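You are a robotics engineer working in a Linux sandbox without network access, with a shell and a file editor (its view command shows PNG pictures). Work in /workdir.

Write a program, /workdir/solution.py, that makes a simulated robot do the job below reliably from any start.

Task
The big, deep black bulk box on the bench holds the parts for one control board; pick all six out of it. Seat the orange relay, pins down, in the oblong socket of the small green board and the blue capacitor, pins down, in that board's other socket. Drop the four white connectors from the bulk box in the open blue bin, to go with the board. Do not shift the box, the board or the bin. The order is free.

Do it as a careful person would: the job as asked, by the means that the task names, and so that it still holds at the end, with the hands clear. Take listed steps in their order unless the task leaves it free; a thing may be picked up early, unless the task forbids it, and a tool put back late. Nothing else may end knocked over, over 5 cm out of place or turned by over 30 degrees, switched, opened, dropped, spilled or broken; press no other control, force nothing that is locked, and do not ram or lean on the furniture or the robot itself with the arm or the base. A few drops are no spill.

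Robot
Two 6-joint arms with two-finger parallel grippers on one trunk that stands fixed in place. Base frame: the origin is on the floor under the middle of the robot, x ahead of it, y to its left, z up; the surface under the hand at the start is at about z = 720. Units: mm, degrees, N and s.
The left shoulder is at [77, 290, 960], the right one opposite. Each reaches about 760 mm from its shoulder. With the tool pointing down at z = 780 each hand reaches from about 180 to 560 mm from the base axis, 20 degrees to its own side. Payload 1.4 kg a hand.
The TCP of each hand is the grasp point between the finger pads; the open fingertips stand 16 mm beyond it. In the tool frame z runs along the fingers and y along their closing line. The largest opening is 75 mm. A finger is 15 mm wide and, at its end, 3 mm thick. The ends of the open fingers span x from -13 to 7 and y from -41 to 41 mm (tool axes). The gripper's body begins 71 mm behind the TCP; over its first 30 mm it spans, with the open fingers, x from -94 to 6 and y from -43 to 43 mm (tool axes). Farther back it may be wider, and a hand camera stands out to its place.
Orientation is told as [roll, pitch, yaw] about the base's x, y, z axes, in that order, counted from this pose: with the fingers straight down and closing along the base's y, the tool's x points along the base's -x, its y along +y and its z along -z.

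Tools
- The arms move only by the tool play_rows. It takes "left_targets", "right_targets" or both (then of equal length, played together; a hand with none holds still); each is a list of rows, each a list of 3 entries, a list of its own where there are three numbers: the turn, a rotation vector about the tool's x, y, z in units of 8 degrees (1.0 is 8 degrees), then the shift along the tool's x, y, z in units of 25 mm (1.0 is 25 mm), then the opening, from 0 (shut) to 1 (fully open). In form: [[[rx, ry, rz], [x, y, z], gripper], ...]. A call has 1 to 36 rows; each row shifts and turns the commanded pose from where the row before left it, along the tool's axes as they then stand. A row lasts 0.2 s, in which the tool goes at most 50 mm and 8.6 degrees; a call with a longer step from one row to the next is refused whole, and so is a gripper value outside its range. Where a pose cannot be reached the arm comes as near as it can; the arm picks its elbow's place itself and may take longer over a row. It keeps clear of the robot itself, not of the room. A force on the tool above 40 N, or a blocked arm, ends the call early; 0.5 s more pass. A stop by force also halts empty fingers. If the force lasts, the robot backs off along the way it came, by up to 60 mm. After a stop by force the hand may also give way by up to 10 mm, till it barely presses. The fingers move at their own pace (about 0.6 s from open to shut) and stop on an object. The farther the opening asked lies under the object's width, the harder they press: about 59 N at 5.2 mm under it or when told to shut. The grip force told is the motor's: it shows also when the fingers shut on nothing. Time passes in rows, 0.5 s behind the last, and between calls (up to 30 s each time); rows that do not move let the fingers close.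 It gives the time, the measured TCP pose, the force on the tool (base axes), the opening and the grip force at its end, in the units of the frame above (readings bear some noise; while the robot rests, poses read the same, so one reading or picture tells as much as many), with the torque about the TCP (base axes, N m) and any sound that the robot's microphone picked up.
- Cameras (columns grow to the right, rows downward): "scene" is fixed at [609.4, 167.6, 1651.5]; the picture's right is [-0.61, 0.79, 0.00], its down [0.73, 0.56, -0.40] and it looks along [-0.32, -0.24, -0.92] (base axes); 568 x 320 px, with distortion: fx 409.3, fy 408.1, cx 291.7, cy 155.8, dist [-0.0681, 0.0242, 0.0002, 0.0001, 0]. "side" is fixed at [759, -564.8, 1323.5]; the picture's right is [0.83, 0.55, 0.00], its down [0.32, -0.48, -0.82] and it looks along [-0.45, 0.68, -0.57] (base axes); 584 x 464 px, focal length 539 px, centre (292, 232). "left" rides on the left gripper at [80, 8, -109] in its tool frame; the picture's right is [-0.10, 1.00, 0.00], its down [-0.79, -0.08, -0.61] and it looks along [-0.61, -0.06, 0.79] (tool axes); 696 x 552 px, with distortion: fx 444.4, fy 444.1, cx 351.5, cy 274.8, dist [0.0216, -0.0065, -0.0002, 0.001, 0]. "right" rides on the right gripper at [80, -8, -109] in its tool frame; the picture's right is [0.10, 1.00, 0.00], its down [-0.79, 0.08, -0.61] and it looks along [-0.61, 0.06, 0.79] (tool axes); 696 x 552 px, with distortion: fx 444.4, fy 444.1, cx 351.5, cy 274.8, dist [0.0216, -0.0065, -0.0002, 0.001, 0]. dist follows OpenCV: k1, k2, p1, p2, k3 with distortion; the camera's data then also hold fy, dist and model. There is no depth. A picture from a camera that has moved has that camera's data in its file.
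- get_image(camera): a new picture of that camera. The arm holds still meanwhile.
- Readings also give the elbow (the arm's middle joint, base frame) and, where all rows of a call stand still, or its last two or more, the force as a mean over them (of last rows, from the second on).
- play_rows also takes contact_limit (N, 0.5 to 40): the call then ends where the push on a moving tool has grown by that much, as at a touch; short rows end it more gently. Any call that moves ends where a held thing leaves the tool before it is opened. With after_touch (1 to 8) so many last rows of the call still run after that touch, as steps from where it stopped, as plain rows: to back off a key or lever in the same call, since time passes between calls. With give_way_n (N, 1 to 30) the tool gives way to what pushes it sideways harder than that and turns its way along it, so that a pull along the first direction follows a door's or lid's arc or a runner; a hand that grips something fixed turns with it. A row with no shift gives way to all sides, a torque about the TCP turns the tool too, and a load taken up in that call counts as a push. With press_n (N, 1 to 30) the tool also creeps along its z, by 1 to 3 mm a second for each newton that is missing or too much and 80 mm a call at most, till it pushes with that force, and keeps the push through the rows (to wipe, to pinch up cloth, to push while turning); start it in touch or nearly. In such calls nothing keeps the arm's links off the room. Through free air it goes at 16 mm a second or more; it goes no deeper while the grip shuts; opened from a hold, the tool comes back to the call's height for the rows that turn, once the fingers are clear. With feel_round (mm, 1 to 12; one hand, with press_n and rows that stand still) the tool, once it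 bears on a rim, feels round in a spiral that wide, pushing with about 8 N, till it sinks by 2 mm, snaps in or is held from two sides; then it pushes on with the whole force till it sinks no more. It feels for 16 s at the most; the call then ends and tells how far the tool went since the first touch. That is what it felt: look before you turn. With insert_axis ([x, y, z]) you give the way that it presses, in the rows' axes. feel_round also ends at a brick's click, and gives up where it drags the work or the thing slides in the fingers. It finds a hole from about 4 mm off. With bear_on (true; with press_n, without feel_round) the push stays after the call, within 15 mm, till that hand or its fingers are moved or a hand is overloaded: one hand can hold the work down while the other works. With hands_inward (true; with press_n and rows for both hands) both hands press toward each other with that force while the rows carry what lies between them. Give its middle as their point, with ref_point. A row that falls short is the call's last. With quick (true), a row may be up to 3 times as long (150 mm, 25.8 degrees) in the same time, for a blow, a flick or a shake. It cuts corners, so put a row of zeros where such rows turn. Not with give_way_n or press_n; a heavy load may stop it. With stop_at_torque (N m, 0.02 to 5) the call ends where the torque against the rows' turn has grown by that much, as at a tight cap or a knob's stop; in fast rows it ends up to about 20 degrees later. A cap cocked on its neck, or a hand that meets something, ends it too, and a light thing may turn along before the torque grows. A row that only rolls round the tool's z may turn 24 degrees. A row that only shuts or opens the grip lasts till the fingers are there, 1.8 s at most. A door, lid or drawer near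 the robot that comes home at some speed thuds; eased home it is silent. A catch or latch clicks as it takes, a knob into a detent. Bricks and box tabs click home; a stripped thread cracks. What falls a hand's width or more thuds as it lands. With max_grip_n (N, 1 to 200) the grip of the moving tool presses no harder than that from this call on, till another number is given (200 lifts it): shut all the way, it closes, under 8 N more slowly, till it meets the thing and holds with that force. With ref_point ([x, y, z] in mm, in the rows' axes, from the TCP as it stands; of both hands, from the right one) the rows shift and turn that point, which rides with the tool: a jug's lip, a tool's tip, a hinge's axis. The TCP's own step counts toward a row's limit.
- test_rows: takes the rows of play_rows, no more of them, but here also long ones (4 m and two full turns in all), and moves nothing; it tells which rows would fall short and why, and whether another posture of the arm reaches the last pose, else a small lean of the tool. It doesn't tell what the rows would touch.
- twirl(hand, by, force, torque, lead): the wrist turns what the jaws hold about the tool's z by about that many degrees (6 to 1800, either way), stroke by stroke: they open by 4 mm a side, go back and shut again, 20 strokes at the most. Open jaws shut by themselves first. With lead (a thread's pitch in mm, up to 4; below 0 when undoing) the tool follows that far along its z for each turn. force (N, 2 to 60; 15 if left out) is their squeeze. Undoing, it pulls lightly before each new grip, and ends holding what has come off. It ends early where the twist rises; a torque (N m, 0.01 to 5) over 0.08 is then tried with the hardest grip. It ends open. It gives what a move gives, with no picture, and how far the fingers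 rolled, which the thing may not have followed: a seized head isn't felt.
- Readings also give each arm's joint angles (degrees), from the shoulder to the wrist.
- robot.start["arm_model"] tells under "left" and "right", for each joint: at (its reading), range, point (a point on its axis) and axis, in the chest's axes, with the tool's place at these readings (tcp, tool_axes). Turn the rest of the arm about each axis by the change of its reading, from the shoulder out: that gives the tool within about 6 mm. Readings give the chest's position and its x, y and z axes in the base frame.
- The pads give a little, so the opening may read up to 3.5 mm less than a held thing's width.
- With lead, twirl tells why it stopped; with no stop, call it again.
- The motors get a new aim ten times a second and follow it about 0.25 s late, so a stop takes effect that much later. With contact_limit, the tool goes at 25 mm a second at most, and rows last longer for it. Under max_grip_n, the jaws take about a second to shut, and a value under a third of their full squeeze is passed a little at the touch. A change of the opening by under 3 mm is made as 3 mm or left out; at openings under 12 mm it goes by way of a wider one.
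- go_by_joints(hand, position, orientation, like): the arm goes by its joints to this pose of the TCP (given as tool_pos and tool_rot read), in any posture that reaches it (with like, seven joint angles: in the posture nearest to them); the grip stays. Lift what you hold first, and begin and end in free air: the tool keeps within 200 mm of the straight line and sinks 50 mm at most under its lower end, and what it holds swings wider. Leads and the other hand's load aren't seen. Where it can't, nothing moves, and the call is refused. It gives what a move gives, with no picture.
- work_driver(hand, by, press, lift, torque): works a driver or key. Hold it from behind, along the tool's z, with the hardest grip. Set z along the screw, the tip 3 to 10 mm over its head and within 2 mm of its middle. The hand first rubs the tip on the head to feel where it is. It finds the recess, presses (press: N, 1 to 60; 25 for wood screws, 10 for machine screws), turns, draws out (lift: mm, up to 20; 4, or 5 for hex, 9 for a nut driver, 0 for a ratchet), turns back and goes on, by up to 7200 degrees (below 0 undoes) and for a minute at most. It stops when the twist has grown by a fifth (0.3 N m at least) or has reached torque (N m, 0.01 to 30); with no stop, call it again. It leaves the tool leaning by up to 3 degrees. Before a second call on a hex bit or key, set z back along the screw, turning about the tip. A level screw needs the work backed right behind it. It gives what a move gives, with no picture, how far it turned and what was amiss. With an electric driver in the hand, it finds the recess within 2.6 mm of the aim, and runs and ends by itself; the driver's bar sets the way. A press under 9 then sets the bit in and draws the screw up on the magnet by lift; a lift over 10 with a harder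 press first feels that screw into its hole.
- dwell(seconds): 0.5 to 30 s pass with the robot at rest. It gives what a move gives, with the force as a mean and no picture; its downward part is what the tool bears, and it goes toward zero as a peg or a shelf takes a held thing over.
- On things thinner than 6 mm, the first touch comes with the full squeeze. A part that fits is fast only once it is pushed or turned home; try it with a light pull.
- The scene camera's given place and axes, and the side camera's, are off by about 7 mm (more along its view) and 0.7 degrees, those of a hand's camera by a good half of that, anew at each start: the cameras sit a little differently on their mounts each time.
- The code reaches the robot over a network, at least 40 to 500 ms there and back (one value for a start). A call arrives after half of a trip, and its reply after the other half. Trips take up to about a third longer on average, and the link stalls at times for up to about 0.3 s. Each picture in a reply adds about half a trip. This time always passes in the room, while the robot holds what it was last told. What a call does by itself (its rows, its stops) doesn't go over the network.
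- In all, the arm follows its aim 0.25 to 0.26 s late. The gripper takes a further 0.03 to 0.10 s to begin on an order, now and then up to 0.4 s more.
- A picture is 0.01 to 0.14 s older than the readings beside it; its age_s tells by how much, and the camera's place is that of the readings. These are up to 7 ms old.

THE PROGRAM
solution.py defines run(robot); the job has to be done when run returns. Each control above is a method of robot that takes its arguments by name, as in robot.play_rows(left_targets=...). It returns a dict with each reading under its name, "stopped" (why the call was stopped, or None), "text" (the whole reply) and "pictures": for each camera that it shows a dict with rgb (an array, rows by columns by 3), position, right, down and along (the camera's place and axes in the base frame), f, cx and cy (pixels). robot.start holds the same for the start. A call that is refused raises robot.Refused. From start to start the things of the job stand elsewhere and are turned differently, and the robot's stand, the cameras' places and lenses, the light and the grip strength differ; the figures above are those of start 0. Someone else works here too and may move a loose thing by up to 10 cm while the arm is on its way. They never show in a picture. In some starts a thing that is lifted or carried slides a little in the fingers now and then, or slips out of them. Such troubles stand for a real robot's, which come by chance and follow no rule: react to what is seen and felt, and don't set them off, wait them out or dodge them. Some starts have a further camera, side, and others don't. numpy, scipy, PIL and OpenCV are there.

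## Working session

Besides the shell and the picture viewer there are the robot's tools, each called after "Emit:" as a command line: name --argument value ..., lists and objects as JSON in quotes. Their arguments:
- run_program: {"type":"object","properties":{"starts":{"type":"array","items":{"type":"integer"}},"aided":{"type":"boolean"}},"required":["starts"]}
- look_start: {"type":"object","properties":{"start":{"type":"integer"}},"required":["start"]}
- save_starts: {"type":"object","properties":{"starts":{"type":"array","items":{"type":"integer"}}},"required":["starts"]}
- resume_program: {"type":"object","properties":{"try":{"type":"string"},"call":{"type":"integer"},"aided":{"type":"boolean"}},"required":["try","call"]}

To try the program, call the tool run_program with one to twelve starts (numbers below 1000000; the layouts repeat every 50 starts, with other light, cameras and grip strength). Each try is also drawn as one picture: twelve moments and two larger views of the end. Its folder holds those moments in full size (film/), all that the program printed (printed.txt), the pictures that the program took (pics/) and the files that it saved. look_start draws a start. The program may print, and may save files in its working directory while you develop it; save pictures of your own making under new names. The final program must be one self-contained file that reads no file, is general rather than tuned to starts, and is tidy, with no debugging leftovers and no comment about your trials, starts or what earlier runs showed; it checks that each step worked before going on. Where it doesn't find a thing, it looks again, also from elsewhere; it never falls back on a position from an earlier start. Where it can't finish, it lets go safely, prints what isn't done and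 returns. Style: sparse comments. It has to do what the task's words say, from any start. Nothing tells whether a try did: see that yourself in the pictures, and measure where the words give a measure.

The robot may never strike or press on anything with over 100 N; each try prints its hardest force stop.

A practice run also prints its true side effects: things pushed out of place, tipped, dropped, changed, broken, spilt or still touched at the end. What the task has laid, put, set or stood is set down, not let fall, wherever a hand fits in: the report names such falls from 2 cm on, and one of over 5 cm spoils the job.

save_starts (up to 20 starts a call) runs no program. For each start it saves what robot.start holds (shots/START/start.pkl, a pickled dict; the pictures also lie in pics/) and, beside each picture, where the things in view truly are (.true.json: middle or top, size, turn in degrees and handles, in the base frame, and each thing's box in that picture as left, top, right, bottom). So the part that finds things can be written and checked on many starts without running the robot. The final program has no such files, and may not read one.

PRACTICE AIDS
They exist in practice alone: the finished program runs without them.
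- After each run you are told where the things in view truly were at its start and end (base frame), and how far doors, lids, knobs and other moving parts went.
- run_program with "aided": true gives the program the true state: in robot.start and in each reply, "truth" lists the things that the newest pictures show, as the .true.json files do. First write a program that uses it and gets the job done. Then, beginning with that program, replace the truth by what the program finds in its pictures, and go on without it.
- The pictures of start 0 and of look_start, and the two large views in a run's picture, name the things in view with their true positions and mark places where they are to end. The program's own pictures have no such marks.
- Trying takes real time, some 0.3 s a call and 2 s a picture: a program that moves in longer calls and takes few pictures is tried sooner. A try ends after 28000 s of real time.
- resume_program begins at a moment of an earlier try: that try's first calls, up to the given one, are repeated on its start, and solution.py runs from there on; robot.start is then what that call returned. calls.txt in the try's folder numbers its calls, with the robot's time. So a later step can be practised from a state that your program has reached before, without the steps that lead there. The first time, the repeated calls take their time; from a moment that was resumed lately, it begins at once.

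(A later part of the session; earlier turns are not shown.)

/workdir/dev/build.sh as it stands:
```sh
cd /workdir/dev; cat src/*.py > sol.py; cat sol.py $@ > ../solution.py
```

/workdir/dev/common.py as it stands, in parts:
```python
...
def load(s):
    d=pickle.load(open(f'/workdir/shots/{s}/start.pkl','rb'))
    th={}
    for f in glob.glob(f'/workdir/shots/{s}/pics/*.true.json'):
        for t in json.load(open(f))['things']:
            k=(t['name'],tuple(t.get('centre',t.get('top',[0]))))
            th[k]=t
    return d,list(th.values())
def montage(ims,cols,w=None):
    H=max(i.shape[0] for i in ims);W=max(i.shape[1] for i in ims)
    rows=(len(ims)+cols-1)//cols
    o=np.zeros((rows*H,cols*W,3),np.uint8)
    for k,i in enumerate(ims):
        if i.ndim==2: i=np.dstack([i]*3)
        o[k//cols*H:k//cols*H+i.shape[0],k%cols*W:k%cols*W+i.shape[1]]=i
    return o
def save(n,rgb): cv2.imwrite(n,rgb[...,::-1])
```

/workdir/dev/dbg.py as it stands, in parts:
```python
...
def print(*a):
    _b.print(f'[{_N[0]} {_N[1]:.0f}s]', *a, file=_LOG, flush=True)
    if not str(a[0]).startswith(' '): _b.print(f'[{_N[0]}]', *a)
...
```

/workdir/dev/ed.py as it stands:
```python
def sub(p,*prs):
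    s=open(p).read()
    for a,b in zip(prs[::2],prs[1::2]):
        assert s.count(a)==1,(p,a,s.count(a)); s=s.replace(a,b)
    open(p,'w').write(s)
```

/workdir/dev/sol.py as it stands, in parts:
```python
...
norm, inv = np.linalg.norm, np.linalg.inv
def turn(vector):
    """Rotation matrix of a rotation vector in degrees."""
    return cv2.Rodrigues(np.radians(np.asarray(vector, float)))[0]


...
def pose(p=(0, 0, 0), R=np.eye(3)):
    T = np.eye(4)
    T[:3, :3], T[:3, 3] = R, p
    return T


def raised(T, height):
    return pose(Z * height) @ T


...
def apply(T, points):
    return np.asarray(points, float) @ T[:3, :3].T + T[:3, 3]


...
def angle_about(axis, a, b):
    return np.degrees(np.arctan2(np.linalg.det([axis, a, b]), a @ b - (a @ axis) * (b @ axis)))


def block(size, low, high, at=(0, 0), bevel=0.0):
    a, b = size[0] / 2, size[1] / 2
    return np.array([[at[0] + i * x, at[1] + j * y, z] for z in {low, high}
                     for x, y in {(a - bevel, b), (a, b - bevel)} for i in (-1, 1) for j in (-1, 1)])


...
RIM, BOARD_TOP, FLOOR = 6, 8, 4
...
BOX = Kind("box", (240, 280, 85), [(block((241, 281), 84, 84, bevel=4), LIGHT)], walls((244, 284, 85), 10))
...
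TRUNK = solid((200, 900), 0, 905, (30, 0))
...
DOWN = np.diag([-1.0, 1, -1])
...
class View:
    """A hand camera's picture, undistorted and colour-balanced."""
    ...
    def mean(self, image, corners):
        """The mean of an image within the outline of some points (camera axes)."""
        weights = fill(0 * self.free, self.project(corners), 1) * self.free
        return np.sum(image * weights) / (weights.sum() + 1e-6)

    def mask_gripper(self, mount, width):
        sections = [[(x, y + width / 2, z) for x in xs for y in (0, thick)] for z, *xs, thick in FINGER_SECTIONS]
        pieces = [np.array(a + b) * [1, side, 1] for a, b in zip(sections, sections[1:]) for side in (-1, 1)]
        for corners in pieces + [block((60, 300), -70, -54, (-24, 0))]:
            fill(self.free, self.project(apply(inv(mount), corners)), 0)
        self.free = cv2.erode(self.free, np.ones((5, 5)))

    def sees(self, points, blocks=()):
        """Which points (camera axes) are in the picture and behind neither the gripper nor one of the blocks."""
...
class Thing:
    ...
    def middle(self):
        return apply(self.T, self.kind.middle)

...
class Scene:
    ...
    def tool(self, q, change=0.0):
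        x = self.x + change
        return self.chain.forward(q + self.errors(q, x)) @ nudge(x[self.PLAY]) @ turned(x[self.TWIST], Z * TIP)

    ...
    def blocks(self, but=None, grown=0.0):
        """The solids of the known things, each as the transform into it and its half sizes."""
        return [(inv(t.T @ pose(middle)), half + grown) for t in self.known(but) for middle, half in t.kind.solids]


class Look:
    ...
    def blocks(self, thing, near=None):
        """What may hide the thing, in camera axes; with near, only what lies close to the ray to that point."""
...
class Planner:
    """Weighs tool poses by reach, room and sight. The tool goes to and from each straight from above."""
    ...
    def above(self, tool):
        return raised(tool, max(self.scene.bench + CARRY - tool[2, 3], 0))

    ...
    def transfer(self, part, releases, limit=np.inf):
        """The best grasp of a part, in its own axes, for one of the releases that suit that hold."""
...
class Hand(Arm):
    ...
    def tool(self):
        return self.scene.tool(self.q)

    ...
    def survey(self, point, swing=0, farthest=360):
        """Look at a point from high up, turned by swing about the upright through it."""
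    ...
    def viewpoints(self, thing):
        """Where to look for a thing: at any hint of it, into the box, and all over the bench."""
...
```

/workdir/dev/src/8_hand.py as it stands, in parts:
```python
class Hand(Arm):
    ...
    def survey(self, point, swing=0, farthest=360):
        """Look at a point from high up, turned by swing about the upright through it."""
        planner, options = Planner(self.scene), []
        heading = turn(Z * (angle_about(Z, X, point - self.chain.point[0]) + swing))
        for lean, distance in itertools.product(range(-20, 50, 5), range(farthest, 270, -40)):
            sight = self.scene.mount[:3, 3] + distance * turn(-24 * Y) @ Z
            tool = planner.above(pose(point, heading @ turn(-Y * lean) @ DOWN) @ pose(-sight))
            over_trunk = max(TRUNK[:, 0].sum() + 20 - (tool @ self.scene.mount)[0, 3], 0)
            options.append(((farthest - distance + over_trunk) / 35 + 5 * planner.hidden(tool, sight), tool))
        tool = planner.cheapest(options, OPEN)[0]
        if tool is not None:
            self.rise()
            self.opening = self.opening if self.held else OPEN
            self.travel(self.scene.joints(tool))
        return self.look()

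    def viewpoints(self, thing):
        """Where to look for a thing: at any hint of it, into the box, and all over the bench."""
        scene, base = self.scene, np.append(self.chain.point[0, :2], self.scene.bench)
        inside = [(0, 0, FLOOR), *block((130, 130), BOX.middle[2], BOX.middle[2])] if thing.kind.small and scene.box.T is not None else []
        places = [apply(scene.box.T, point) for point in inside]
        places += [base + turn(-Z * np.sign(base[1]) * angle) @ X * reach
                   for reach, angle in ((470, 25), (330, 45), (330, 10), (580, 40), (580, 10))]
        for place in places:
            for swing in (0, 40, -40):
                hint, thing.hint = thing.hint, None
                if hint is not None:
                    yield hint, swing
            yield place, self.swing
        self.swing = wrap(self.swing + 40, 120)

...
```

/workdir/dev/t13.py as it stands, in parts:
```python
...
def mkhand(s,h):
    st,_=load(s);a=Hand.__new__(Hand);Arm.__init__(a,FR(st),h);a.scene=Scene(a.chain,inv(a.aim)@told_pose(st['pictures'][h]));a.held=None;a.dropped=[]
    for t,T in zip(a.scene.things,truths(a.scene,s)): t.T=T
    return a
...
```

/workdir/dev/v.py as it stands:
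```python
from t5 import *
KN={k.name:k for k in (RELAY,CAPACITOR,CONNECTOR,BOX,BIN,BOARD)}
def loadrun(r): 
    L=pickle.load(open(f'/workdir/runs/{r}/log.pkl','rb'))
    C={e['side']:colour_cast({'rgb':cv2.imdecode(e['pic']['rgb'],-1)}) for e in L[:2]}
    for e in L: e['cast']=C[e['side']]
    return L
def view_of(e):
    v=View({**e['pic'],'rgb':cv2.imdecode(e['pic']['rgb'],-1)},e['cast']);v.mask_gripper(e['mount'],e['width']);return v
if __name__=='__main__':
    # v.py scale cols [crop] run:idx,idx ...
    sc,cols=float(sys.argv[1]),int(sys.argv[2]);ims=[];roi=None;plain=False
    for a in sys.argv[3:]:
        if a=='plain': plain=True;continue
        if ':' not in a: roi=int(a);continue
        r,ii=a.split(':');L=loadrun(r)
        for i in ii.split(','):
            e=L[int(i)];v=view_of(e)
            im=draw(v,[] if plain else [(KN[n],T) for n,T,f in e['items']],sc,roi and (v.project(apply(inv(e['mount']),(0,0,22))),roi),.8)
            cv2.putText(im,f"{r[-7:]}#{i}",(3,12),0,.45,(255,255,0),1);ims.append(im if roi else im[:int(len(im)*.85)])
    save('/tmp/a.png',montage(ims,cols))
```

View /tmp/a.png

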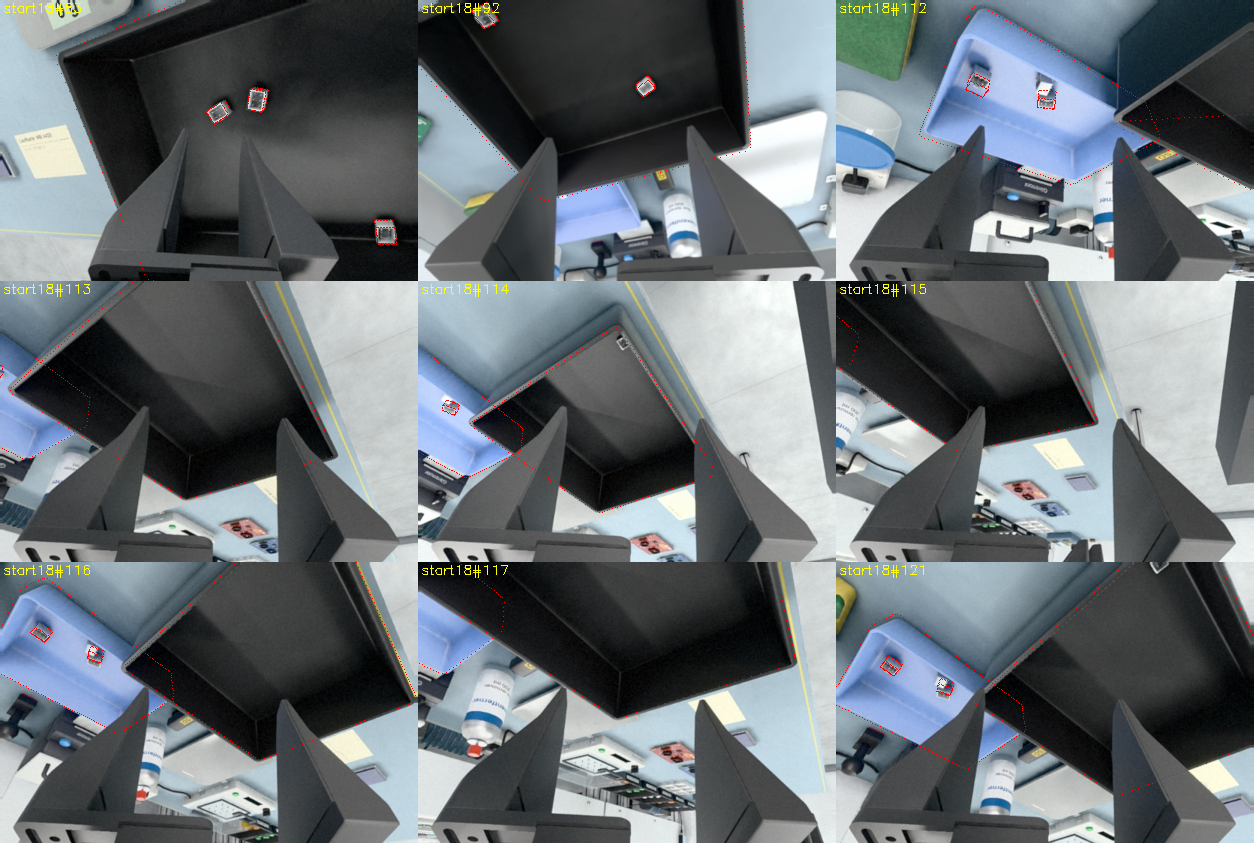

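```bash
cd /workdir/dev; cp -r src src_023; cat t13.py; echo ------; cat inj.py; echo ------; cat t5.py | head -30; for f in t14 t15 t16 t17 t18; do echo "--- $f"; head -30 $f.py; done; nproc
```

```text
from v import *
import time
class FR:
    def __init__(s,st): s.start=st
def mkhand(s,h):
    st,_=load(s);a=Hand.__new__(Hand);Arm.__init__(a,FR(st),h);a.scene=Scene(a.chain,inv(a.aim)@told_pose(st['pictures'][h]));a.held=None;a.dropped=[]
    for t,T in zip(a.scene.things,truths(a.scene,s)): t.T=T
    return a
if __name__=='__main__':
  seen=set()
  for s in range(40):
    H=[mkhand(s,h) for h in('right','left')];k=tuple(H[0].scene.box.T[:2,3].round())
    if k in seen: continue
    seen.add(k);t0=time.time();o=[]
    for a in H:
        for t in a.scene.parts[:2]: t.T=None
        o.append([round(Planner(a.scene,p).transfer(p,functools.partial(a.drops,[]),12)[1],1) for p in a.scene.parts[2:]])
        tk=[];c=[];hold=pose((0,0,20),DOWN)
        for i in range(4):
            T,cc=Planner(a.scene).cheapest(a.drops(tk,hold),31);c.append(round(cc,1))
            if T is not None: tk.append((T@hold)[:3,3])
        o.append(c)
    print(s,np.int32(k),np.array(o).tolist(),round(time.time()-t0))
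------


# ---- development: drop each kind once on its way ----
_DONE = set()
@_wrap(Arm, 'play')
def _(old, self, path, *a, **k):
    h = getattr(self, 'held', None)
    if h and h.kind not in _DONE:
        rng = np.random.default_rng(int(abs(self.robot.start['right_tool_pos'][0]) * 10) + len(_DONE))
        lift = rng.uniform() < 0.6 and h.kind is not CONNECTOR
        if len(path) > 8 and (lift or abs(path[-1][0] - path[0][0]) > 12):
            _DONE.add(h.kind)
            old(self, path[:max(1, int(len(path) * rng.uniform(.35, .7)))]); print('INJECT', h.kind.name, self.tool[:3, 3])
            self.grip(self.width + 8); self.grip(0); raise Setback('injected')
    old(self, path, *a, **k)
_p2 = print
def print(*a):
    _p2(*([' '] if a[0] in ('left', 'right') or (a[0] == 'Setback:') else []), *a)
------
from t4 import *
NM={'relay':'orange relay','capacitor':'blue capacitor','connector':'white connector','box':'black bulk box','bin':'blue parts bin','board':'green control board'}
def truths(sc,s):
    d,th=load(s);out=[];used=[]
    for t in sc.things:
        c=[x for x in th if x['name']==NM[t.kind.name] and x not in used]
        if not c: out.append(None);continue
        c=c[0];used.append(c)
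        out.append(pose((*c['centre'][:2],c['foot_top_z'][0]),turn(Z*c['yaw'])))
    return out
def draw(view,items,s=1,roi=None,gamma=1):
    im=(255*(view.rgb.clip(0,255)/255)**gamma).astype(np.uint8)
    o=np.zeros(2)
    if roi is not None:
        c,r=roi;o=np.round(c).astype(int)-r;im=cv2.warpAffine(im,np.float32([[1,0,-o[0]],[0,1,-o[1]]]),(2*r,2*r))
    im=cv2.resize(im,None,fx=s,fy=s,interpolation=cv2.INTER_CUBIC)
    for kind,T in items:
        P,_,_=outline(view,T,kind)
        if len(P):
          for u in (view.project(apply(T,P))-o+.5)*s-.5:
            if abs(u).max()<1e4: cv2.circle(im,tuple(np.round(u).astype(int)),int(s>1.9),(255,0,0),-1)
    return im
if __name__=='__main__':
  out={}
  for s in (1,9,18):
    st,L=pickle.load(open(f'../runs/007_start{s}/log.pkl','rb'));L=[(h,75,st['pictures'][h]) for h in('right','left')]+L[:-1]
    arms={h:mk(st,h,[l[2] for l in L if l[0]==h][:3]) for h in('left','right')}
    sc=Scene();TT=truths(sc,s)
    of=Look.follow
    def fol(self,t):
--- t14
# find_small anywhere on logged pictures
from t13 import *
def relook(r,e):
    a=mkhand(int(r.split('start')[1])%50,e['side']);sc=a.scene;sc.mount=e['mount'];sc.x=e['x'].copy();sc.P*=.1
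    sc.tool=lambda q,change=0.0,f=sc.tool:e['camera']@inv(sc.mount)@inv(f(q))@f(q,change)
    for t in sc.things: t.T=None
    for n,T,f in e['items']:
        if n in('box','bin','board'): sc.put(getattr(sc,n),e['camera']@T,2)
    return a,Look(sc,view_of(e),a.chain.inverse(e['camera']@inv(sc.mount)),100)
if __name__=='__main__':
  ims=[]
  for arg in sys.argv[1:]:
    r,ii=arg.split(':');L=loadrun(r)
    for i in (map(int,ii.split(',')) if ii else [i for i,e in enumerate(L) if e['camera'][2,3]>985 and e['width']>50]):
        a,lk=relook(r,L[i]);sc=a.scene;TT=truths(sc,int(r.split('start')[1])%50);o=[]
        oa=lk.accept
        def acc(t,f,x=0):
            p=t.middle;T=f.T;ok=oa(t,f,x)
            if f.quality>.5:
                o.append(f"{t.kind.name[:3]}{'+' if ok else ' '}{f.quality*100:.0f}/{f.seen*100:.0f}/{f.surprise:.0f}@{p[:2].round().astype(int)}")
                im=draw(lk.view,[(t.kind,T)],2,(lk.view.project(apply(T,t.kind.middle)),40));cv2.putText(im,o[-1][:9],(2,12),0,.45,(255,0,255),1);ims.append(im)
            return ok
        lk.accept=acc
        for k in (RELAY,CAPACITOR,CONNECTOR): lk.find_small([t for t in sc.parts if t.kind is k],lambda p:(abs(p-TT[7][:3,3])[:2]>(120,140)).any())
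        print(r,i,*o)
  save('/tmp/a.png',montage(ims,10))
--- t15
from v import *
ims=[]
for r,ii in (('011_start13',(1,90,96)),('011_start21',(0,46,49)),('011_start5',(1,64))):
    L=loadrun(r)
    for i in ii:
        rgb=cv2.imdecode(L[i]['pic']['rgb'],-1);g=np.float32(rgb[430::2,139:-139:2].reshape(-1,3))+4
        print(r,i,L[i]['side'],np.median(g/g.mean(1,keepdims=True),0).round(2).tolist(),rgb.mean((0,1)).round());ims.append(cv2.resize(rgb,None,fx=.6,fy=.6))
save('/tmp/a.png',montage(ims,4))
--- t16
from v import *
import glob
for r in sorted(sum([glob.glob(f'/workdir/runs/{a}*') for a in sys.argv[1:]],[])):
    r=r.split('/')[-1];L=loadrun(r);h=Hand.__new__(Hand);h.scene=Scene(None,None);S=[]
    for i,e in enumerate(L):
        n,T,_=e['items'][-1] if e['items'] else ('',0,0)
        if e['width']>20 or n not in('relay','capacitor') or norm((e['mount']@T)[:3,3])>45:
            if len(S)>3: S=np.array(S);print(r,h.held.kind.name,len(S),'mean',S[1:].mean(0).round(1),'sd',S[1:].std(0).round(2).tolist())
            S=[];continue
        h.scene.mount=e['mount'];h.held=Thing(KN[n],0);h.width=15
        if not S: g=h.gripped=h.hold=e['mount']@T
        h.check_hold(view_of(e));S.append(np.r_[(h.hold-g)[:3,3],turn_of(h.hold@inv(g))[1],h.gripped is not g])
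--- t17
from v import *
import glob
np.set_printoptions(precision=1, suppress=True, linewidth=200)
for r in sorted(sum([glob.glob(f'/workdir/runs/{a}*') for a in sys.argv[1:]],[])):
    r=r.split('/')[-1];L=loadrun(r);g=None;cnt=0
    for i,e in enumerate(L):
        n,T,_=e['items'][-1] if e['items'] else ('',0,0)
        if e['width']>20 or n not in('relay','capacitor') or norm((e['mount']@T)[:3,3])>45:
            g=None;continue
        mount=e['mount'];kind=KN[n]
        if g is None: g=mount@T;cnt=0
        cnt+=1
        if cnt>8 or cnt%2==0: continue
        view=view_of(e)
        level = turn(Y * angle_about(Y, g[:3, 2], Z)) @ g[:3, :3]
        kept, slid = (Fit(view, kind, inv(mount) @ g, own_axes(level, sigmas), (reach, 12, 6, 4, 3, 2, 2))
                      for sigmas, reach in (((1.5, 0.15, 0.3, 0.3, 1, 0.3), 12), ((4, 0.3, 3, 1, 8, 1), 24)))
        d=lambda f:np.r_[(mount@f.T-g)[:3,3],turn_of(mount@f.T@inv(g))]
        print(r[4:],i,n[:3],f'{kept.quality:.2f} {slid.quality:.2f} seen {kept.seen:.2f}',d(kept),d(slid))
--- t18
from rec import *
h,e=hand_at('012_start6',37);p=Planner(h.scene,care=.4)
for c,t in h.seats(RELAY,h.hold):
    pts,m=gripper_points(31);r=p.room(apply(t,pts))-.4*m
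    print(t[:3,3],t[:3,2],h.scene.joints(t),p.strain(t),p.strain(p.above(t),27),r.min(),pts[r.argmin()])
print(h.scene.chain.range.T,[t.kind.name for t in h.scene.known()])
print(p.cheapest(h.stands(RELAY,h.chain.point[0],h.hold),31))
2
```

```bash
cd /workdir/runs; for r in 01[3-9]_* 02[013]_*; do if [ -f $r/log.txt ]; then grep -n -E "(relay|capacitor|connector) is not where" $r/log.txt | head -1 | while IFS=: read n rest; do echo "== $r $rest"; head -$n $r/log.txt | grep " plan " | tail -1 | cut -c1-100; tail -n +$n $r/log.txt | grep " plan " | head -3 | cut -c1-100; done; fi; done 2>/dev/null | head -120
```

```text
== 019_start14 [12 27s] Setback: the capacitor is not where it was
== 019_start16 [219 478s] Setback: the connector is not where it was
== 019_start18 [421 746s] Setback: the connector is not where it was
== 019_start2 [12 30s] Setback: the capacitor is not where it was
== 019_start6 [12 31s] Setback: the capacitor is not where it was
[32 78s] right capacitor no plan up -1.0
== 020_start22 [53 96s] Setback: the capacitor is not where it was
[240 433s] right relay no plan up -0.0
== 020_start24 [43 95s] Setback: the capacitor is not where it was
[39 88s] right capacitor no plan up 0.0
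[47 102s] right capacitor no plan up 0.0
[50 111s] left capacitor no plan up 0.0
[53 120s] right capacitor no plan up 0.0
== 020_start25 [18 39s] Setback: the capacitor is not where it was
== 020_start26 [34 71s] Setback: the relay is not where it was
[32 66s] right relay no plan up -0.0
[35 71s] right relay no plan up 0.0
[38 82s] left relay no plan up -0.0
[41 90s] right relay no plan up 0.0
== 021_start33 [92 207s] Setback: the connector is not where it was
== 021_start34 [10 28s] Setback: the capacitor is not where it was
== 021_start38 [41 73s] Setback: the capacitor is not where it was
== 023_start18 [201 366s] Setback: the connector is not where it was
[197 357s]  plan r connector [ 382.4   89.0  728.6] up 1.0 cost 9.8
[203 369s]  plan r connector [ 470.5  197.9  728.6] up 1.0 cost 17.5
[203 369s]  plan r connector [ 475.3  158.1  728.6] up 1.0 cost 15.9
[225 415s]  plan r connector [ 470.1  198.7  728.5] up 1.0 cost inf
== 023_start26 [14 28s] Setback: the relay is not where it was
[8 18s]  plan r relay [ 403.9  110.2  735.8] up 1.0 cost 5.1
[18 35s]  plan r relay [ 341.5  192.0  735.4] up 1.0 cost inf
[21 44s]  plan l relay [ 349.6  184.3  736.8] up 1.0 cost 4.0
[47 90s]  plan r relay [ 364.5  100.9  735.2] up 1.0 cost 1.7
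== 023_start39 [120 218s] Setback: the connector is not where it was
[113 205s]  plan r connector [ 367.4  197.8  730.9] up 1.0 cost 8.9
[122 222s]  plan r connector [ 422.0  197.0  730.7] up 1.0 cost 12.7
[122 222s]  plan r connector [ 426.5  156.9  730.6] up 1.0 cost 8.2
[122 222s]  plan r connector [ 416.1  237.5  731.1] up 1.0 cost inf
== 023_start74 [10 25s] Setback: the capacitor is not where it was
[6 16s]  plan r capacitor [ 426.2   61.4  737.5] up 1.0 cost 0.7
[12 28s]  plan r capacitor [ 420.1    6.1  734.9] up 1.0 cost 3.8
[38 68s]  plan r relay [ 364.6   61.7  732.2] up 1.0 cost 0.5
[70 119s]  plan r connector [ 424.2  155.2  727.9] up 1.0 cost 10.6
```

```bash
cd /workdir/dev; cat > gm.py <<'E'
# graspability of a part anywhere on the box floor
from t13 import *
from multiprocessing import Pool
S={}
for s in range(40):
    S.setdefault(tuple(mkhand(s,'right').scene.box.T[:2,3].round()),s)
S=list(S.values())
def go(i):
    rng=np.random.default_rng(i);s=S[i%len(S)];R,L=mkhand(s,'right'),mkhand(s,'left')
    j=int(rng.choice([0,1,2,3,4,5],p=[.25,.25,.125,.125,.125,.125]));p,q=R.scene.parts[j],L.scene.parts[j];kind=p.kind;box=R.scene.box.T[:3,3]
    while True:
        d=turn(Z*rng.uniform(0,360))@X*rng.uniform(40,100);T=pose(p.T[:3,3]+d,turn(Z*rng.uniform(0,360)))
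        if (abs(apply(T,kind.corners)-box)[:,:2].max(0)<(110,130)).all() and all(norm((t.middle-T[:3,3])[:2])>30 for t in R.scene.parts if t is not p and t.T is not None): break
    p.T=q.T=T
    for n in (0,2,4,6,8):
        care=.89**n
        for nm,h,t in (('L',L,q),('R',R,p)):
            plan,c=Planner(h.scene,t,care).transfer(t,lambda hold:[(0,raised(h.scene.tool(h.REST),0))])
            if plan: return i,kind.name,box[:2].round().tolist(),(T[:2,3]-box[:2]).round().tolist(),round(angle_about(Z,X,T[:3,0])),n,nm,round(c,1)
    return i,kind.name,box[:2].round().tolist(),(T[:2,3]-box[:2]).round().tolist(),round(angle_about(Z,X,T[:3,0])),99,'',0
if __name__=='__main__':
    import collections;C=collections.Counter()
    for r in Pool(2).imap(go,range(int(sys.argv[1]))):
        C[r[5]]+=1
        if r[5]>0: print(*r,flush=True)
    print(C)
E
bash build.sh dbg.py; export OMP_NUM_THREADS=1; time python gm.py 300
```

```text
8 capacitor [430.0, 160.0] [99.0, -60.0] -76 6 L 3.6
19 capacitor [430.0, 110.0] [90.0, -80.0] 22 2 L 3.7
27 connector [380.0, 110.0] [93.0, -32.0] 128 8 L 24.3
47 connector [330.0, 60.0] [89.0, -55.0] 65 4 R 9.2
53 relay [430.0, 160.0] [-32.0, -114.0] -24 6 L 43.0
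56 connector [330.0, 60.0] [90.0, -77.0] -38 2 R 8.5
68 capacitor [380.0, 160.0] [87.0, -121.0] -135 6 R 29.0
75 relay [330.0, 160.0] [58.0, -90.0] -26 6 L 12.8
92 connector [330.0, 60.0] [94.0, 68.0] 120 4 R 31.2
102 relay [330.0, 160.0] [-97.0, -101.0] 107 99  0
105 connector [380.0, 60.0] [91.0, -2.0] -178 2 L 30.3
107 connector [430.0, 160.0] [95.0, -3.0] -66 4 L 12.1
116 relay [430.0, 160.0] [-96.0, -59.0] 108 99  0
123 connector [380.0, 60.0] [95.0, 18.0] 66 4 L 12.2
136 relay [430.0, 110.0] [16.0, -115.0] -20 8 L 44.1
145 connector [430.0, 110.0] [99.0, -15.0] 98 99  0
151 capacitor [430.0, 60.0] [94.0, -92.0] 170 4 L 15.9
169 capacitor [430.0, 60.0] [90.0, -86.0] -173 2 R 5.9
190 connector [430.0, 110.0] [93.0, 84.0] 174 99  0
206 connector [430.0, 160.0] [-91.0, 104.0] 116 2 L 27.1
238 capacitor [330.0, 110.0] [85.0, -121.0] -126 2 R 29.1
293 connector [380.0, 160.0] [77.0, -48.0] 85 4 L 5.8
Counter({0: 278, 2: 6, 4: 6, 6: 4, 99: 4, 8: 2})
real	1m10.434s
user	2m16.928s
sys	0m0.818s
```

```bash
cd /workdir/dev; cat > cov.py <<'E'
# how many of the search views show each spot of the box floor
from t13 import *
S={}
for s in range(40):
    S.setdefault(tuple(mkhand(s,'right').scene.box.T[:2,3].round()),s)
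ims=[]
for k,s in sorted(S.items()):
  for side in ('right','left'):
    h=mkhand(s,side);sc=h.scene;h.swing=0
    for t in sc.parts: t.T=None
    pic=load(s)[0]['pictures'][side];view=View(pic,np.ones(3));view.mask_gripper(sc.mount,75)
    Q=[];h.rise=lambda:0;h.travel=Q.append;h.look=lambda:0;t0=time.time();n=0
    for vp in h.viewpoints(sc.parts[2]): h.survey(*vp);n+=1
    G=np.stack(np.meshgrid(np.arange(-102,103,6),np.arange(-122,123,6.1),[FLOOR],indexing='ij'),-1)[:,:,0]
    P=apply(sc.box.T,G[:,:,None]+block((16,16),3,15))
    cnt=np.zeros(G.shape[:2])
    for q in Q:
        cam=sc.tool(q)@sc.mount;bl=[(i@cam,hh) for i,hh in sc.blocks(None,.7)]
        cnt+=view.sees(apply(inv(cam),P.reshape(-1,3)),bl).reshape(P.shape[:3]).mean(2)>.8
    print(k,side,len(Q),'of',n,'unseen %.1f%% once %.1f%%'%(100*(cnt==0).mean(),100*(cnt==1).mean()),round(time.time()-t0,1))
    im=cv2.applyColorMap(np.uint8(cnt.clip(0,4)*60),cv2.COLORMAP_VIRIDIS)[...,::-1].copy();im[cnt==0]=(255,0,0)
    im=cv2.resize(im[::-1,::-1],None,fx=5,fy=5,interpolation=0);cv2.putText(im,f'{side[0]} {k[0]:.0f},{k[1]:.0f}',(40,90),0,.5,(0,0,0),1);ims.append(np.pad(im,((3,3),(3,3),(0,0))))
save('/tmp/a.png',montage(ims,6))
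E
export OMP_NUM_THREADS=1; python cov.py; python - <<'E'
from t13 import *
h=mkhand(0,'right');print(h.chain.range)
E
```

```text
[[-148.0  173.0]
 [ -88.0  118.0]
 [   2.0  175.0]
 [ -88.0   88.0]
 [   2.0  178.0]
 [-118.0  118.0]]Traceback (most recent call last):
  File "/workdir/dev/cov.py", line 11, in <module>
    pic=load(s)[0]['pictures'][side];view=View(pic,np.ones(3));view.mask_gripper(sc.mount,75)
                                          ~~~~^^^^^^^^^^^^^^^^
  File "/workdir/dev/sol.py", line 175, in __init__
    self.masks = {kind: np.dstack([cv2.blur(np.float32(30 * likeness(self, kind)), (3, 3))] * 3) for kind in (BOX, BIN)}
                                                            ~~~~~~~~^^^^^^^^^^^^
  File "/workdir/dev/sol.py", line 325, in likeness
    hue, saturation, value = cv2.split(cv2.cvtColor(view.rgb, cv2.COLOR_RGB2HSV))
                                       ~~~~~~~~~~~~^^^^^^^^^^^^^^^^^^^^^^^^^^^^^
cv2.error: OpenCV(4.12.0) /io/opencv/modules/imgproc/src/color.simd_helpers.hpp:94: error: (-2:Unspecified error) in function 'cv::impl::{anonymous}::CvtHelper<VScn, VDcn, VDepth, sizePolicy>::CvtHelper(cv::InputArray, cv::OutputArray, int) [with VScn = cv::impl::{anonymous}::Set<3, 4>; VDcn = cv::impl::{anonymous}::Set<3>; VDepth = cv::impl::{anonymous}::Set<0, 5>; cv::impl::{anonymous}::SizePolicy sizePolicy = cv::impl::<unnamed>::NONE; cv::InputArray = const cv::_InputArray&; cv::OutputArray = const cv::_OutputArray&]'
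> Unsupported depth of input image:
>     'VDepth::contains(depth)'
> where
>     'depth' is 6 (CV_64F)
```

View /tmp/a.png

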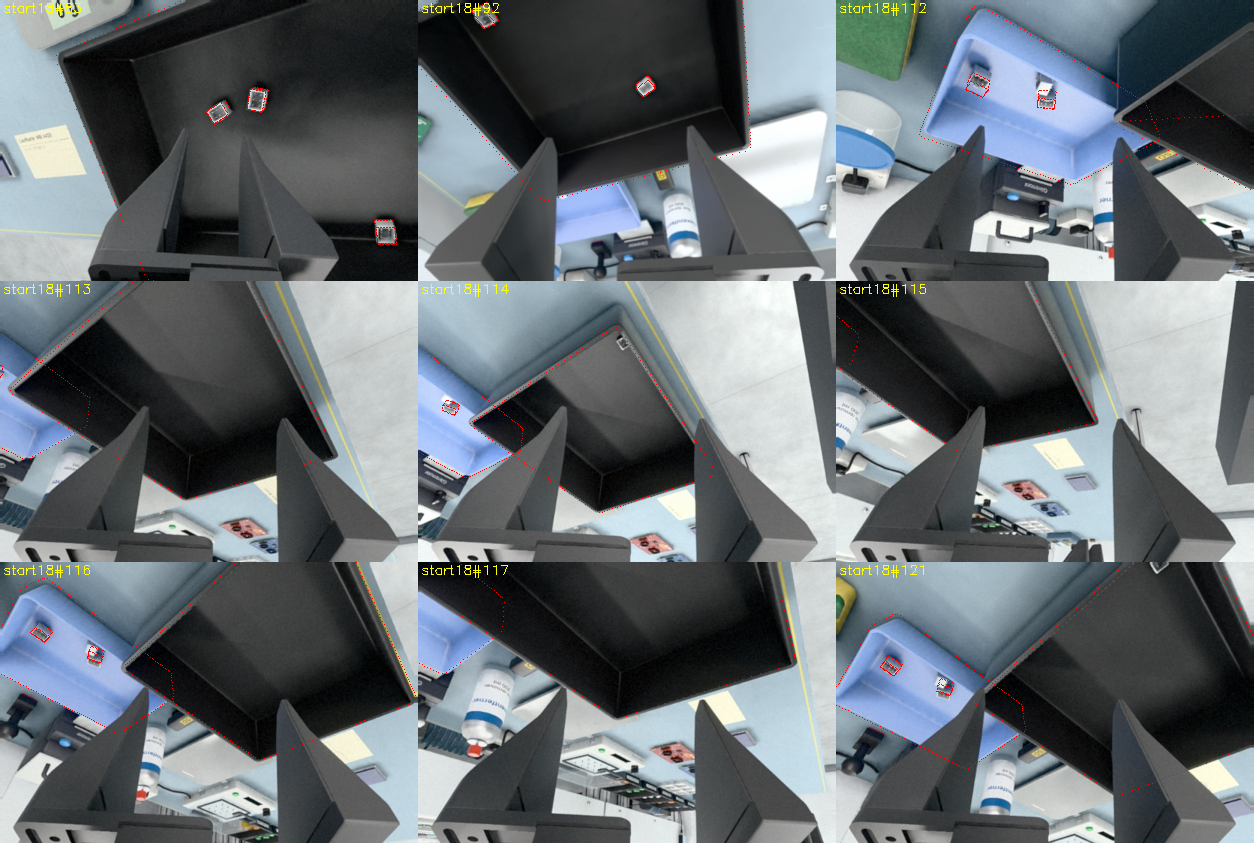

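```bash
cd /workdir/dev; sed -i 's/np.ones(3))/np.ones(3,"f4"))/' cov.py; export OMP_NUM_THREADS=1; python cov.py
```

```text
(np.float64(330.0), np.float64(60.0)) right 10 of 10 unseen 6.7% once 5.9% 0.1
(np.float64(330.0), np.float64(60.0)) left 10 of 10 unseen 3.1% once 2.7% 0.2
(np.float64(330.0), np.float64(110.0)) right 10 of 10 unseen 6.6% once 5.9% 0.1
(np.float64(330.0), np.float64(110.0)) left 10 of 10 unseen 5.5% once 4.0% 0.1
(np.float64(330.0), np.float64(160.0)) right 10 of 10 unseen 10.0% once 3.8% 0.1
(np.float64(330.0), np.float64(160.0)) left 10 of 10 unseen 4.9% once 5.8% 0.1
(np.float64(380.0), np.float64(60.0)) right 10 of 10 unseen 5.8% once 7.3% 0.2
(np.float64(380.0), np.float64(60.0)) left 10 of 10 unseen 2.8% once 3.6% 0.1
(np.float64(380.0), np.float64(110.0)) right 10 of 10 unseen 8.2% once 6.1% 0.1
(np.float64(380.0), np.float64(110.0)) left 10 of 10 unseen 4.3% once 3.2% 0.1
(np.float64(380.0), np.float64(160.0)) right 10 of 10 unseen 8.7% once 6.8% 0.1
(np.float64(380.0), np.float64(160.0)) left 10 of 10 unseen 4.0% once 4.8% 0.1
(np.float64(430.0), np.float64(60.0)) right 10 of 10 unseen 4.4% once 5.8% 0.1
(np.float64(430.0), np.float64(60.0)) left 10 of 10 unseen 5.4% once 3.7% 0.1
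(np.float64(430.0), np.float64(110.0)) right 10 of 10 unseen 7.1% once 5.9% 0.1
(np.float64(430.0), np.float64(110.0)) left 10 of 10 unseen 7.5% once 3.2% 0.2
(np.float64(430.0), np.float64(160.0)) right 10 of 10 unseen 9.6% once 3.9% 0.1
(np.float64(430.0), np.float64(160.0)) left 10 of 10 unseen 7.4% once 4.7% 0.1
```

View /tmp/a.png

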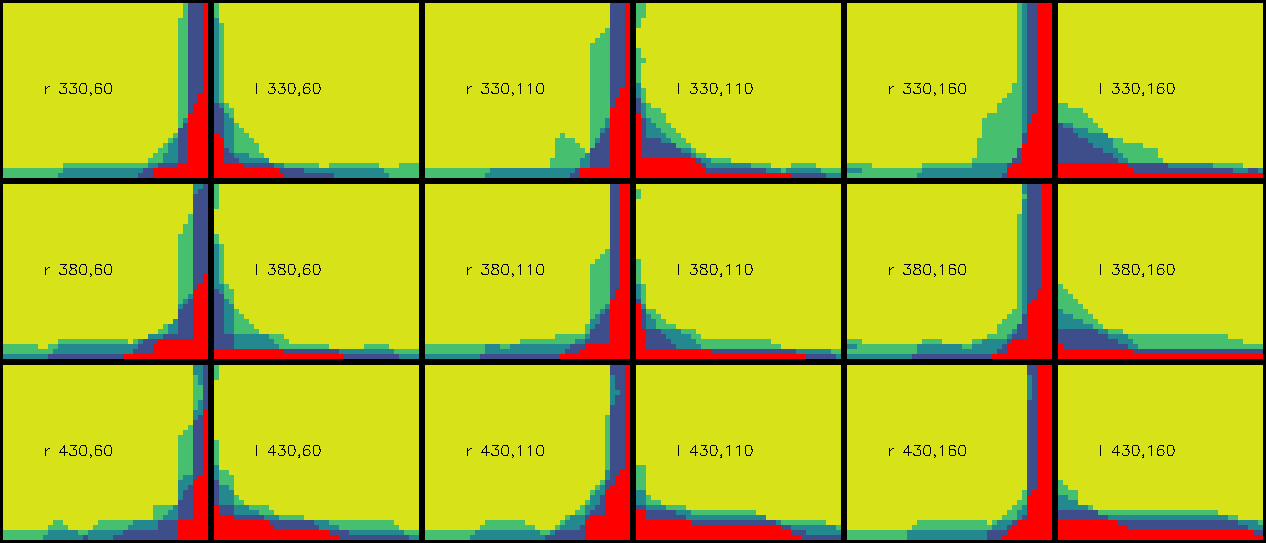

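```bash
cd /workdir/dev; cat ed.py; python - <<'E'
from ed import *
sub('src/8_hand.py','''        for lean, distance in itertools.product(range(-20, 50, 5), range(farthest, 270, -40)):
            sight = self.scene.mount[:3, 3] + distance * turn(-24 * Y) @ Z
            tool = planner.above(pose(point, heading @ turn(-Y * lean) @ DOWN) @ pose(-sight))
            over_trunk = max(TRUNK[:, 0].sum() + 20 - (tool @ self.scene.mount)[0, 3], 0)
            options.append(((farthest - distance + over_trunk) / 35 + 5 * planner.hidden(tool, sight), tool))
''','''        for lean, distance, spin in itertools.product(range(-20, 50, 5), range(farthest, 270, -40), range(-105, 106, 35)):
            sight = self.scene.mount[:3, 3] + distance * turn(-Y * (15 if spin else 24)) @ Z
            tool = planner.above(pose(point, heading @ turn(-Y * lean) @ turn(Z * spin) @ DOWN) @ pose(-sight))
            over_trunk = max(TRUNK[:, 0].sum() + 20 - (tool @ self.scene.mount)[0, 3], 0)
            hidden = planner.hidden(tool, apply(inv(tool), point))
            options.append(((farthest - distance + over_trunk) / 35 + 3 * bool(spin) + 10 * hidden, tool))
''','''        inside = [(0, 0, FLOOR), *block((130, 130), BOX.middle[2], BOX.middle[2])] if''','''        inside = [(0, 0, FLOOR), *block((190, 230), 15, 15)] if''')
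E
bash build.sh dbg.py; export OMP_NUM_THREADS=1; python cov.py
```

```text
def sub(p,*prs):
    s=open(p).read()
    for a,b in zip(prs[::2],prs[1::2]):
        assert s.count(a)==1,(p,a,s.count(a)); s=s.replace(a,b)
    open(p,'w').write(s)
(np.float64(330.0), np.float64(60.0)) right 10 of 10 unseen 0.4% once 2.4% 0.4
(np.float64(330.0), np.float64(60.0)) left 10 of 10 unseen 1.0% once 3.2% 0.4
(np.float64(330.0), np.float64(110.0)) right 10 of 10 unseen 3.2% once 8.3% 0.4
(np.float64(330.0), np.float64(110.0)) left 10 of 10 unseen 0.8% once 3.6% 0.4
(np.float64(330.0), np.float64(160.0)) right 10 of 10 unseen 4.0% once 8.6% 0.4
(np.float64(330.0), np.float64(160.0)) left 10 of 10 unseen 3.2% once 6.8% 0.4
(np.float64(380.0), np.float64(60.0)) right 10 of 10 unseen 0.3% once 5.9% 0.4
(np.float64(380.0), np.float64(60.0)) left 10 of 10 unseen 3.0% once 2.8% 0.4
(np.float64(380.0), np.float64(110.0)) right 10 of 10 unseen 3.3% once 8.0% 0.4
(np.float64(380.0), np.float64(110.0)) left 10 of 10 unseen 2.8% once 4.4% 0.4
(np.float64(380.0), np.float64(160.0)) right 10 of 10 unseen 4.0% once 15.3% 0.4
(np.float64(380.0), np.float64(160.0)) left 10 of 10 unseen 3.9% once 1.9% 0.4
(np.float64(430.0), np.float64(60.0)) right 10 of 10 unseen 2.6% once 6.8% 0.4
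(np.float64(430.0), np.float64(60.0)) left 10 of 10 unseen 3.7% once 3.4% 0.4
(np.float64(430.0), np.float64(110.0)) right 10 of 10 unseen 2.0% once 6.8% 0.4
(np.float64(430.0), np.float64(110.0)) left 10 of 10 unseen 2.7% once 4.7% 0.4
(np.float64(430.0), np.float64(160.0)) right 10 of 10 unseen 4.7% once 6.1% 0.4
(np.float64(430.0), np.float64(160.0)) left 10 of 10 unseen 4.3% once 3.1% 0.4
```

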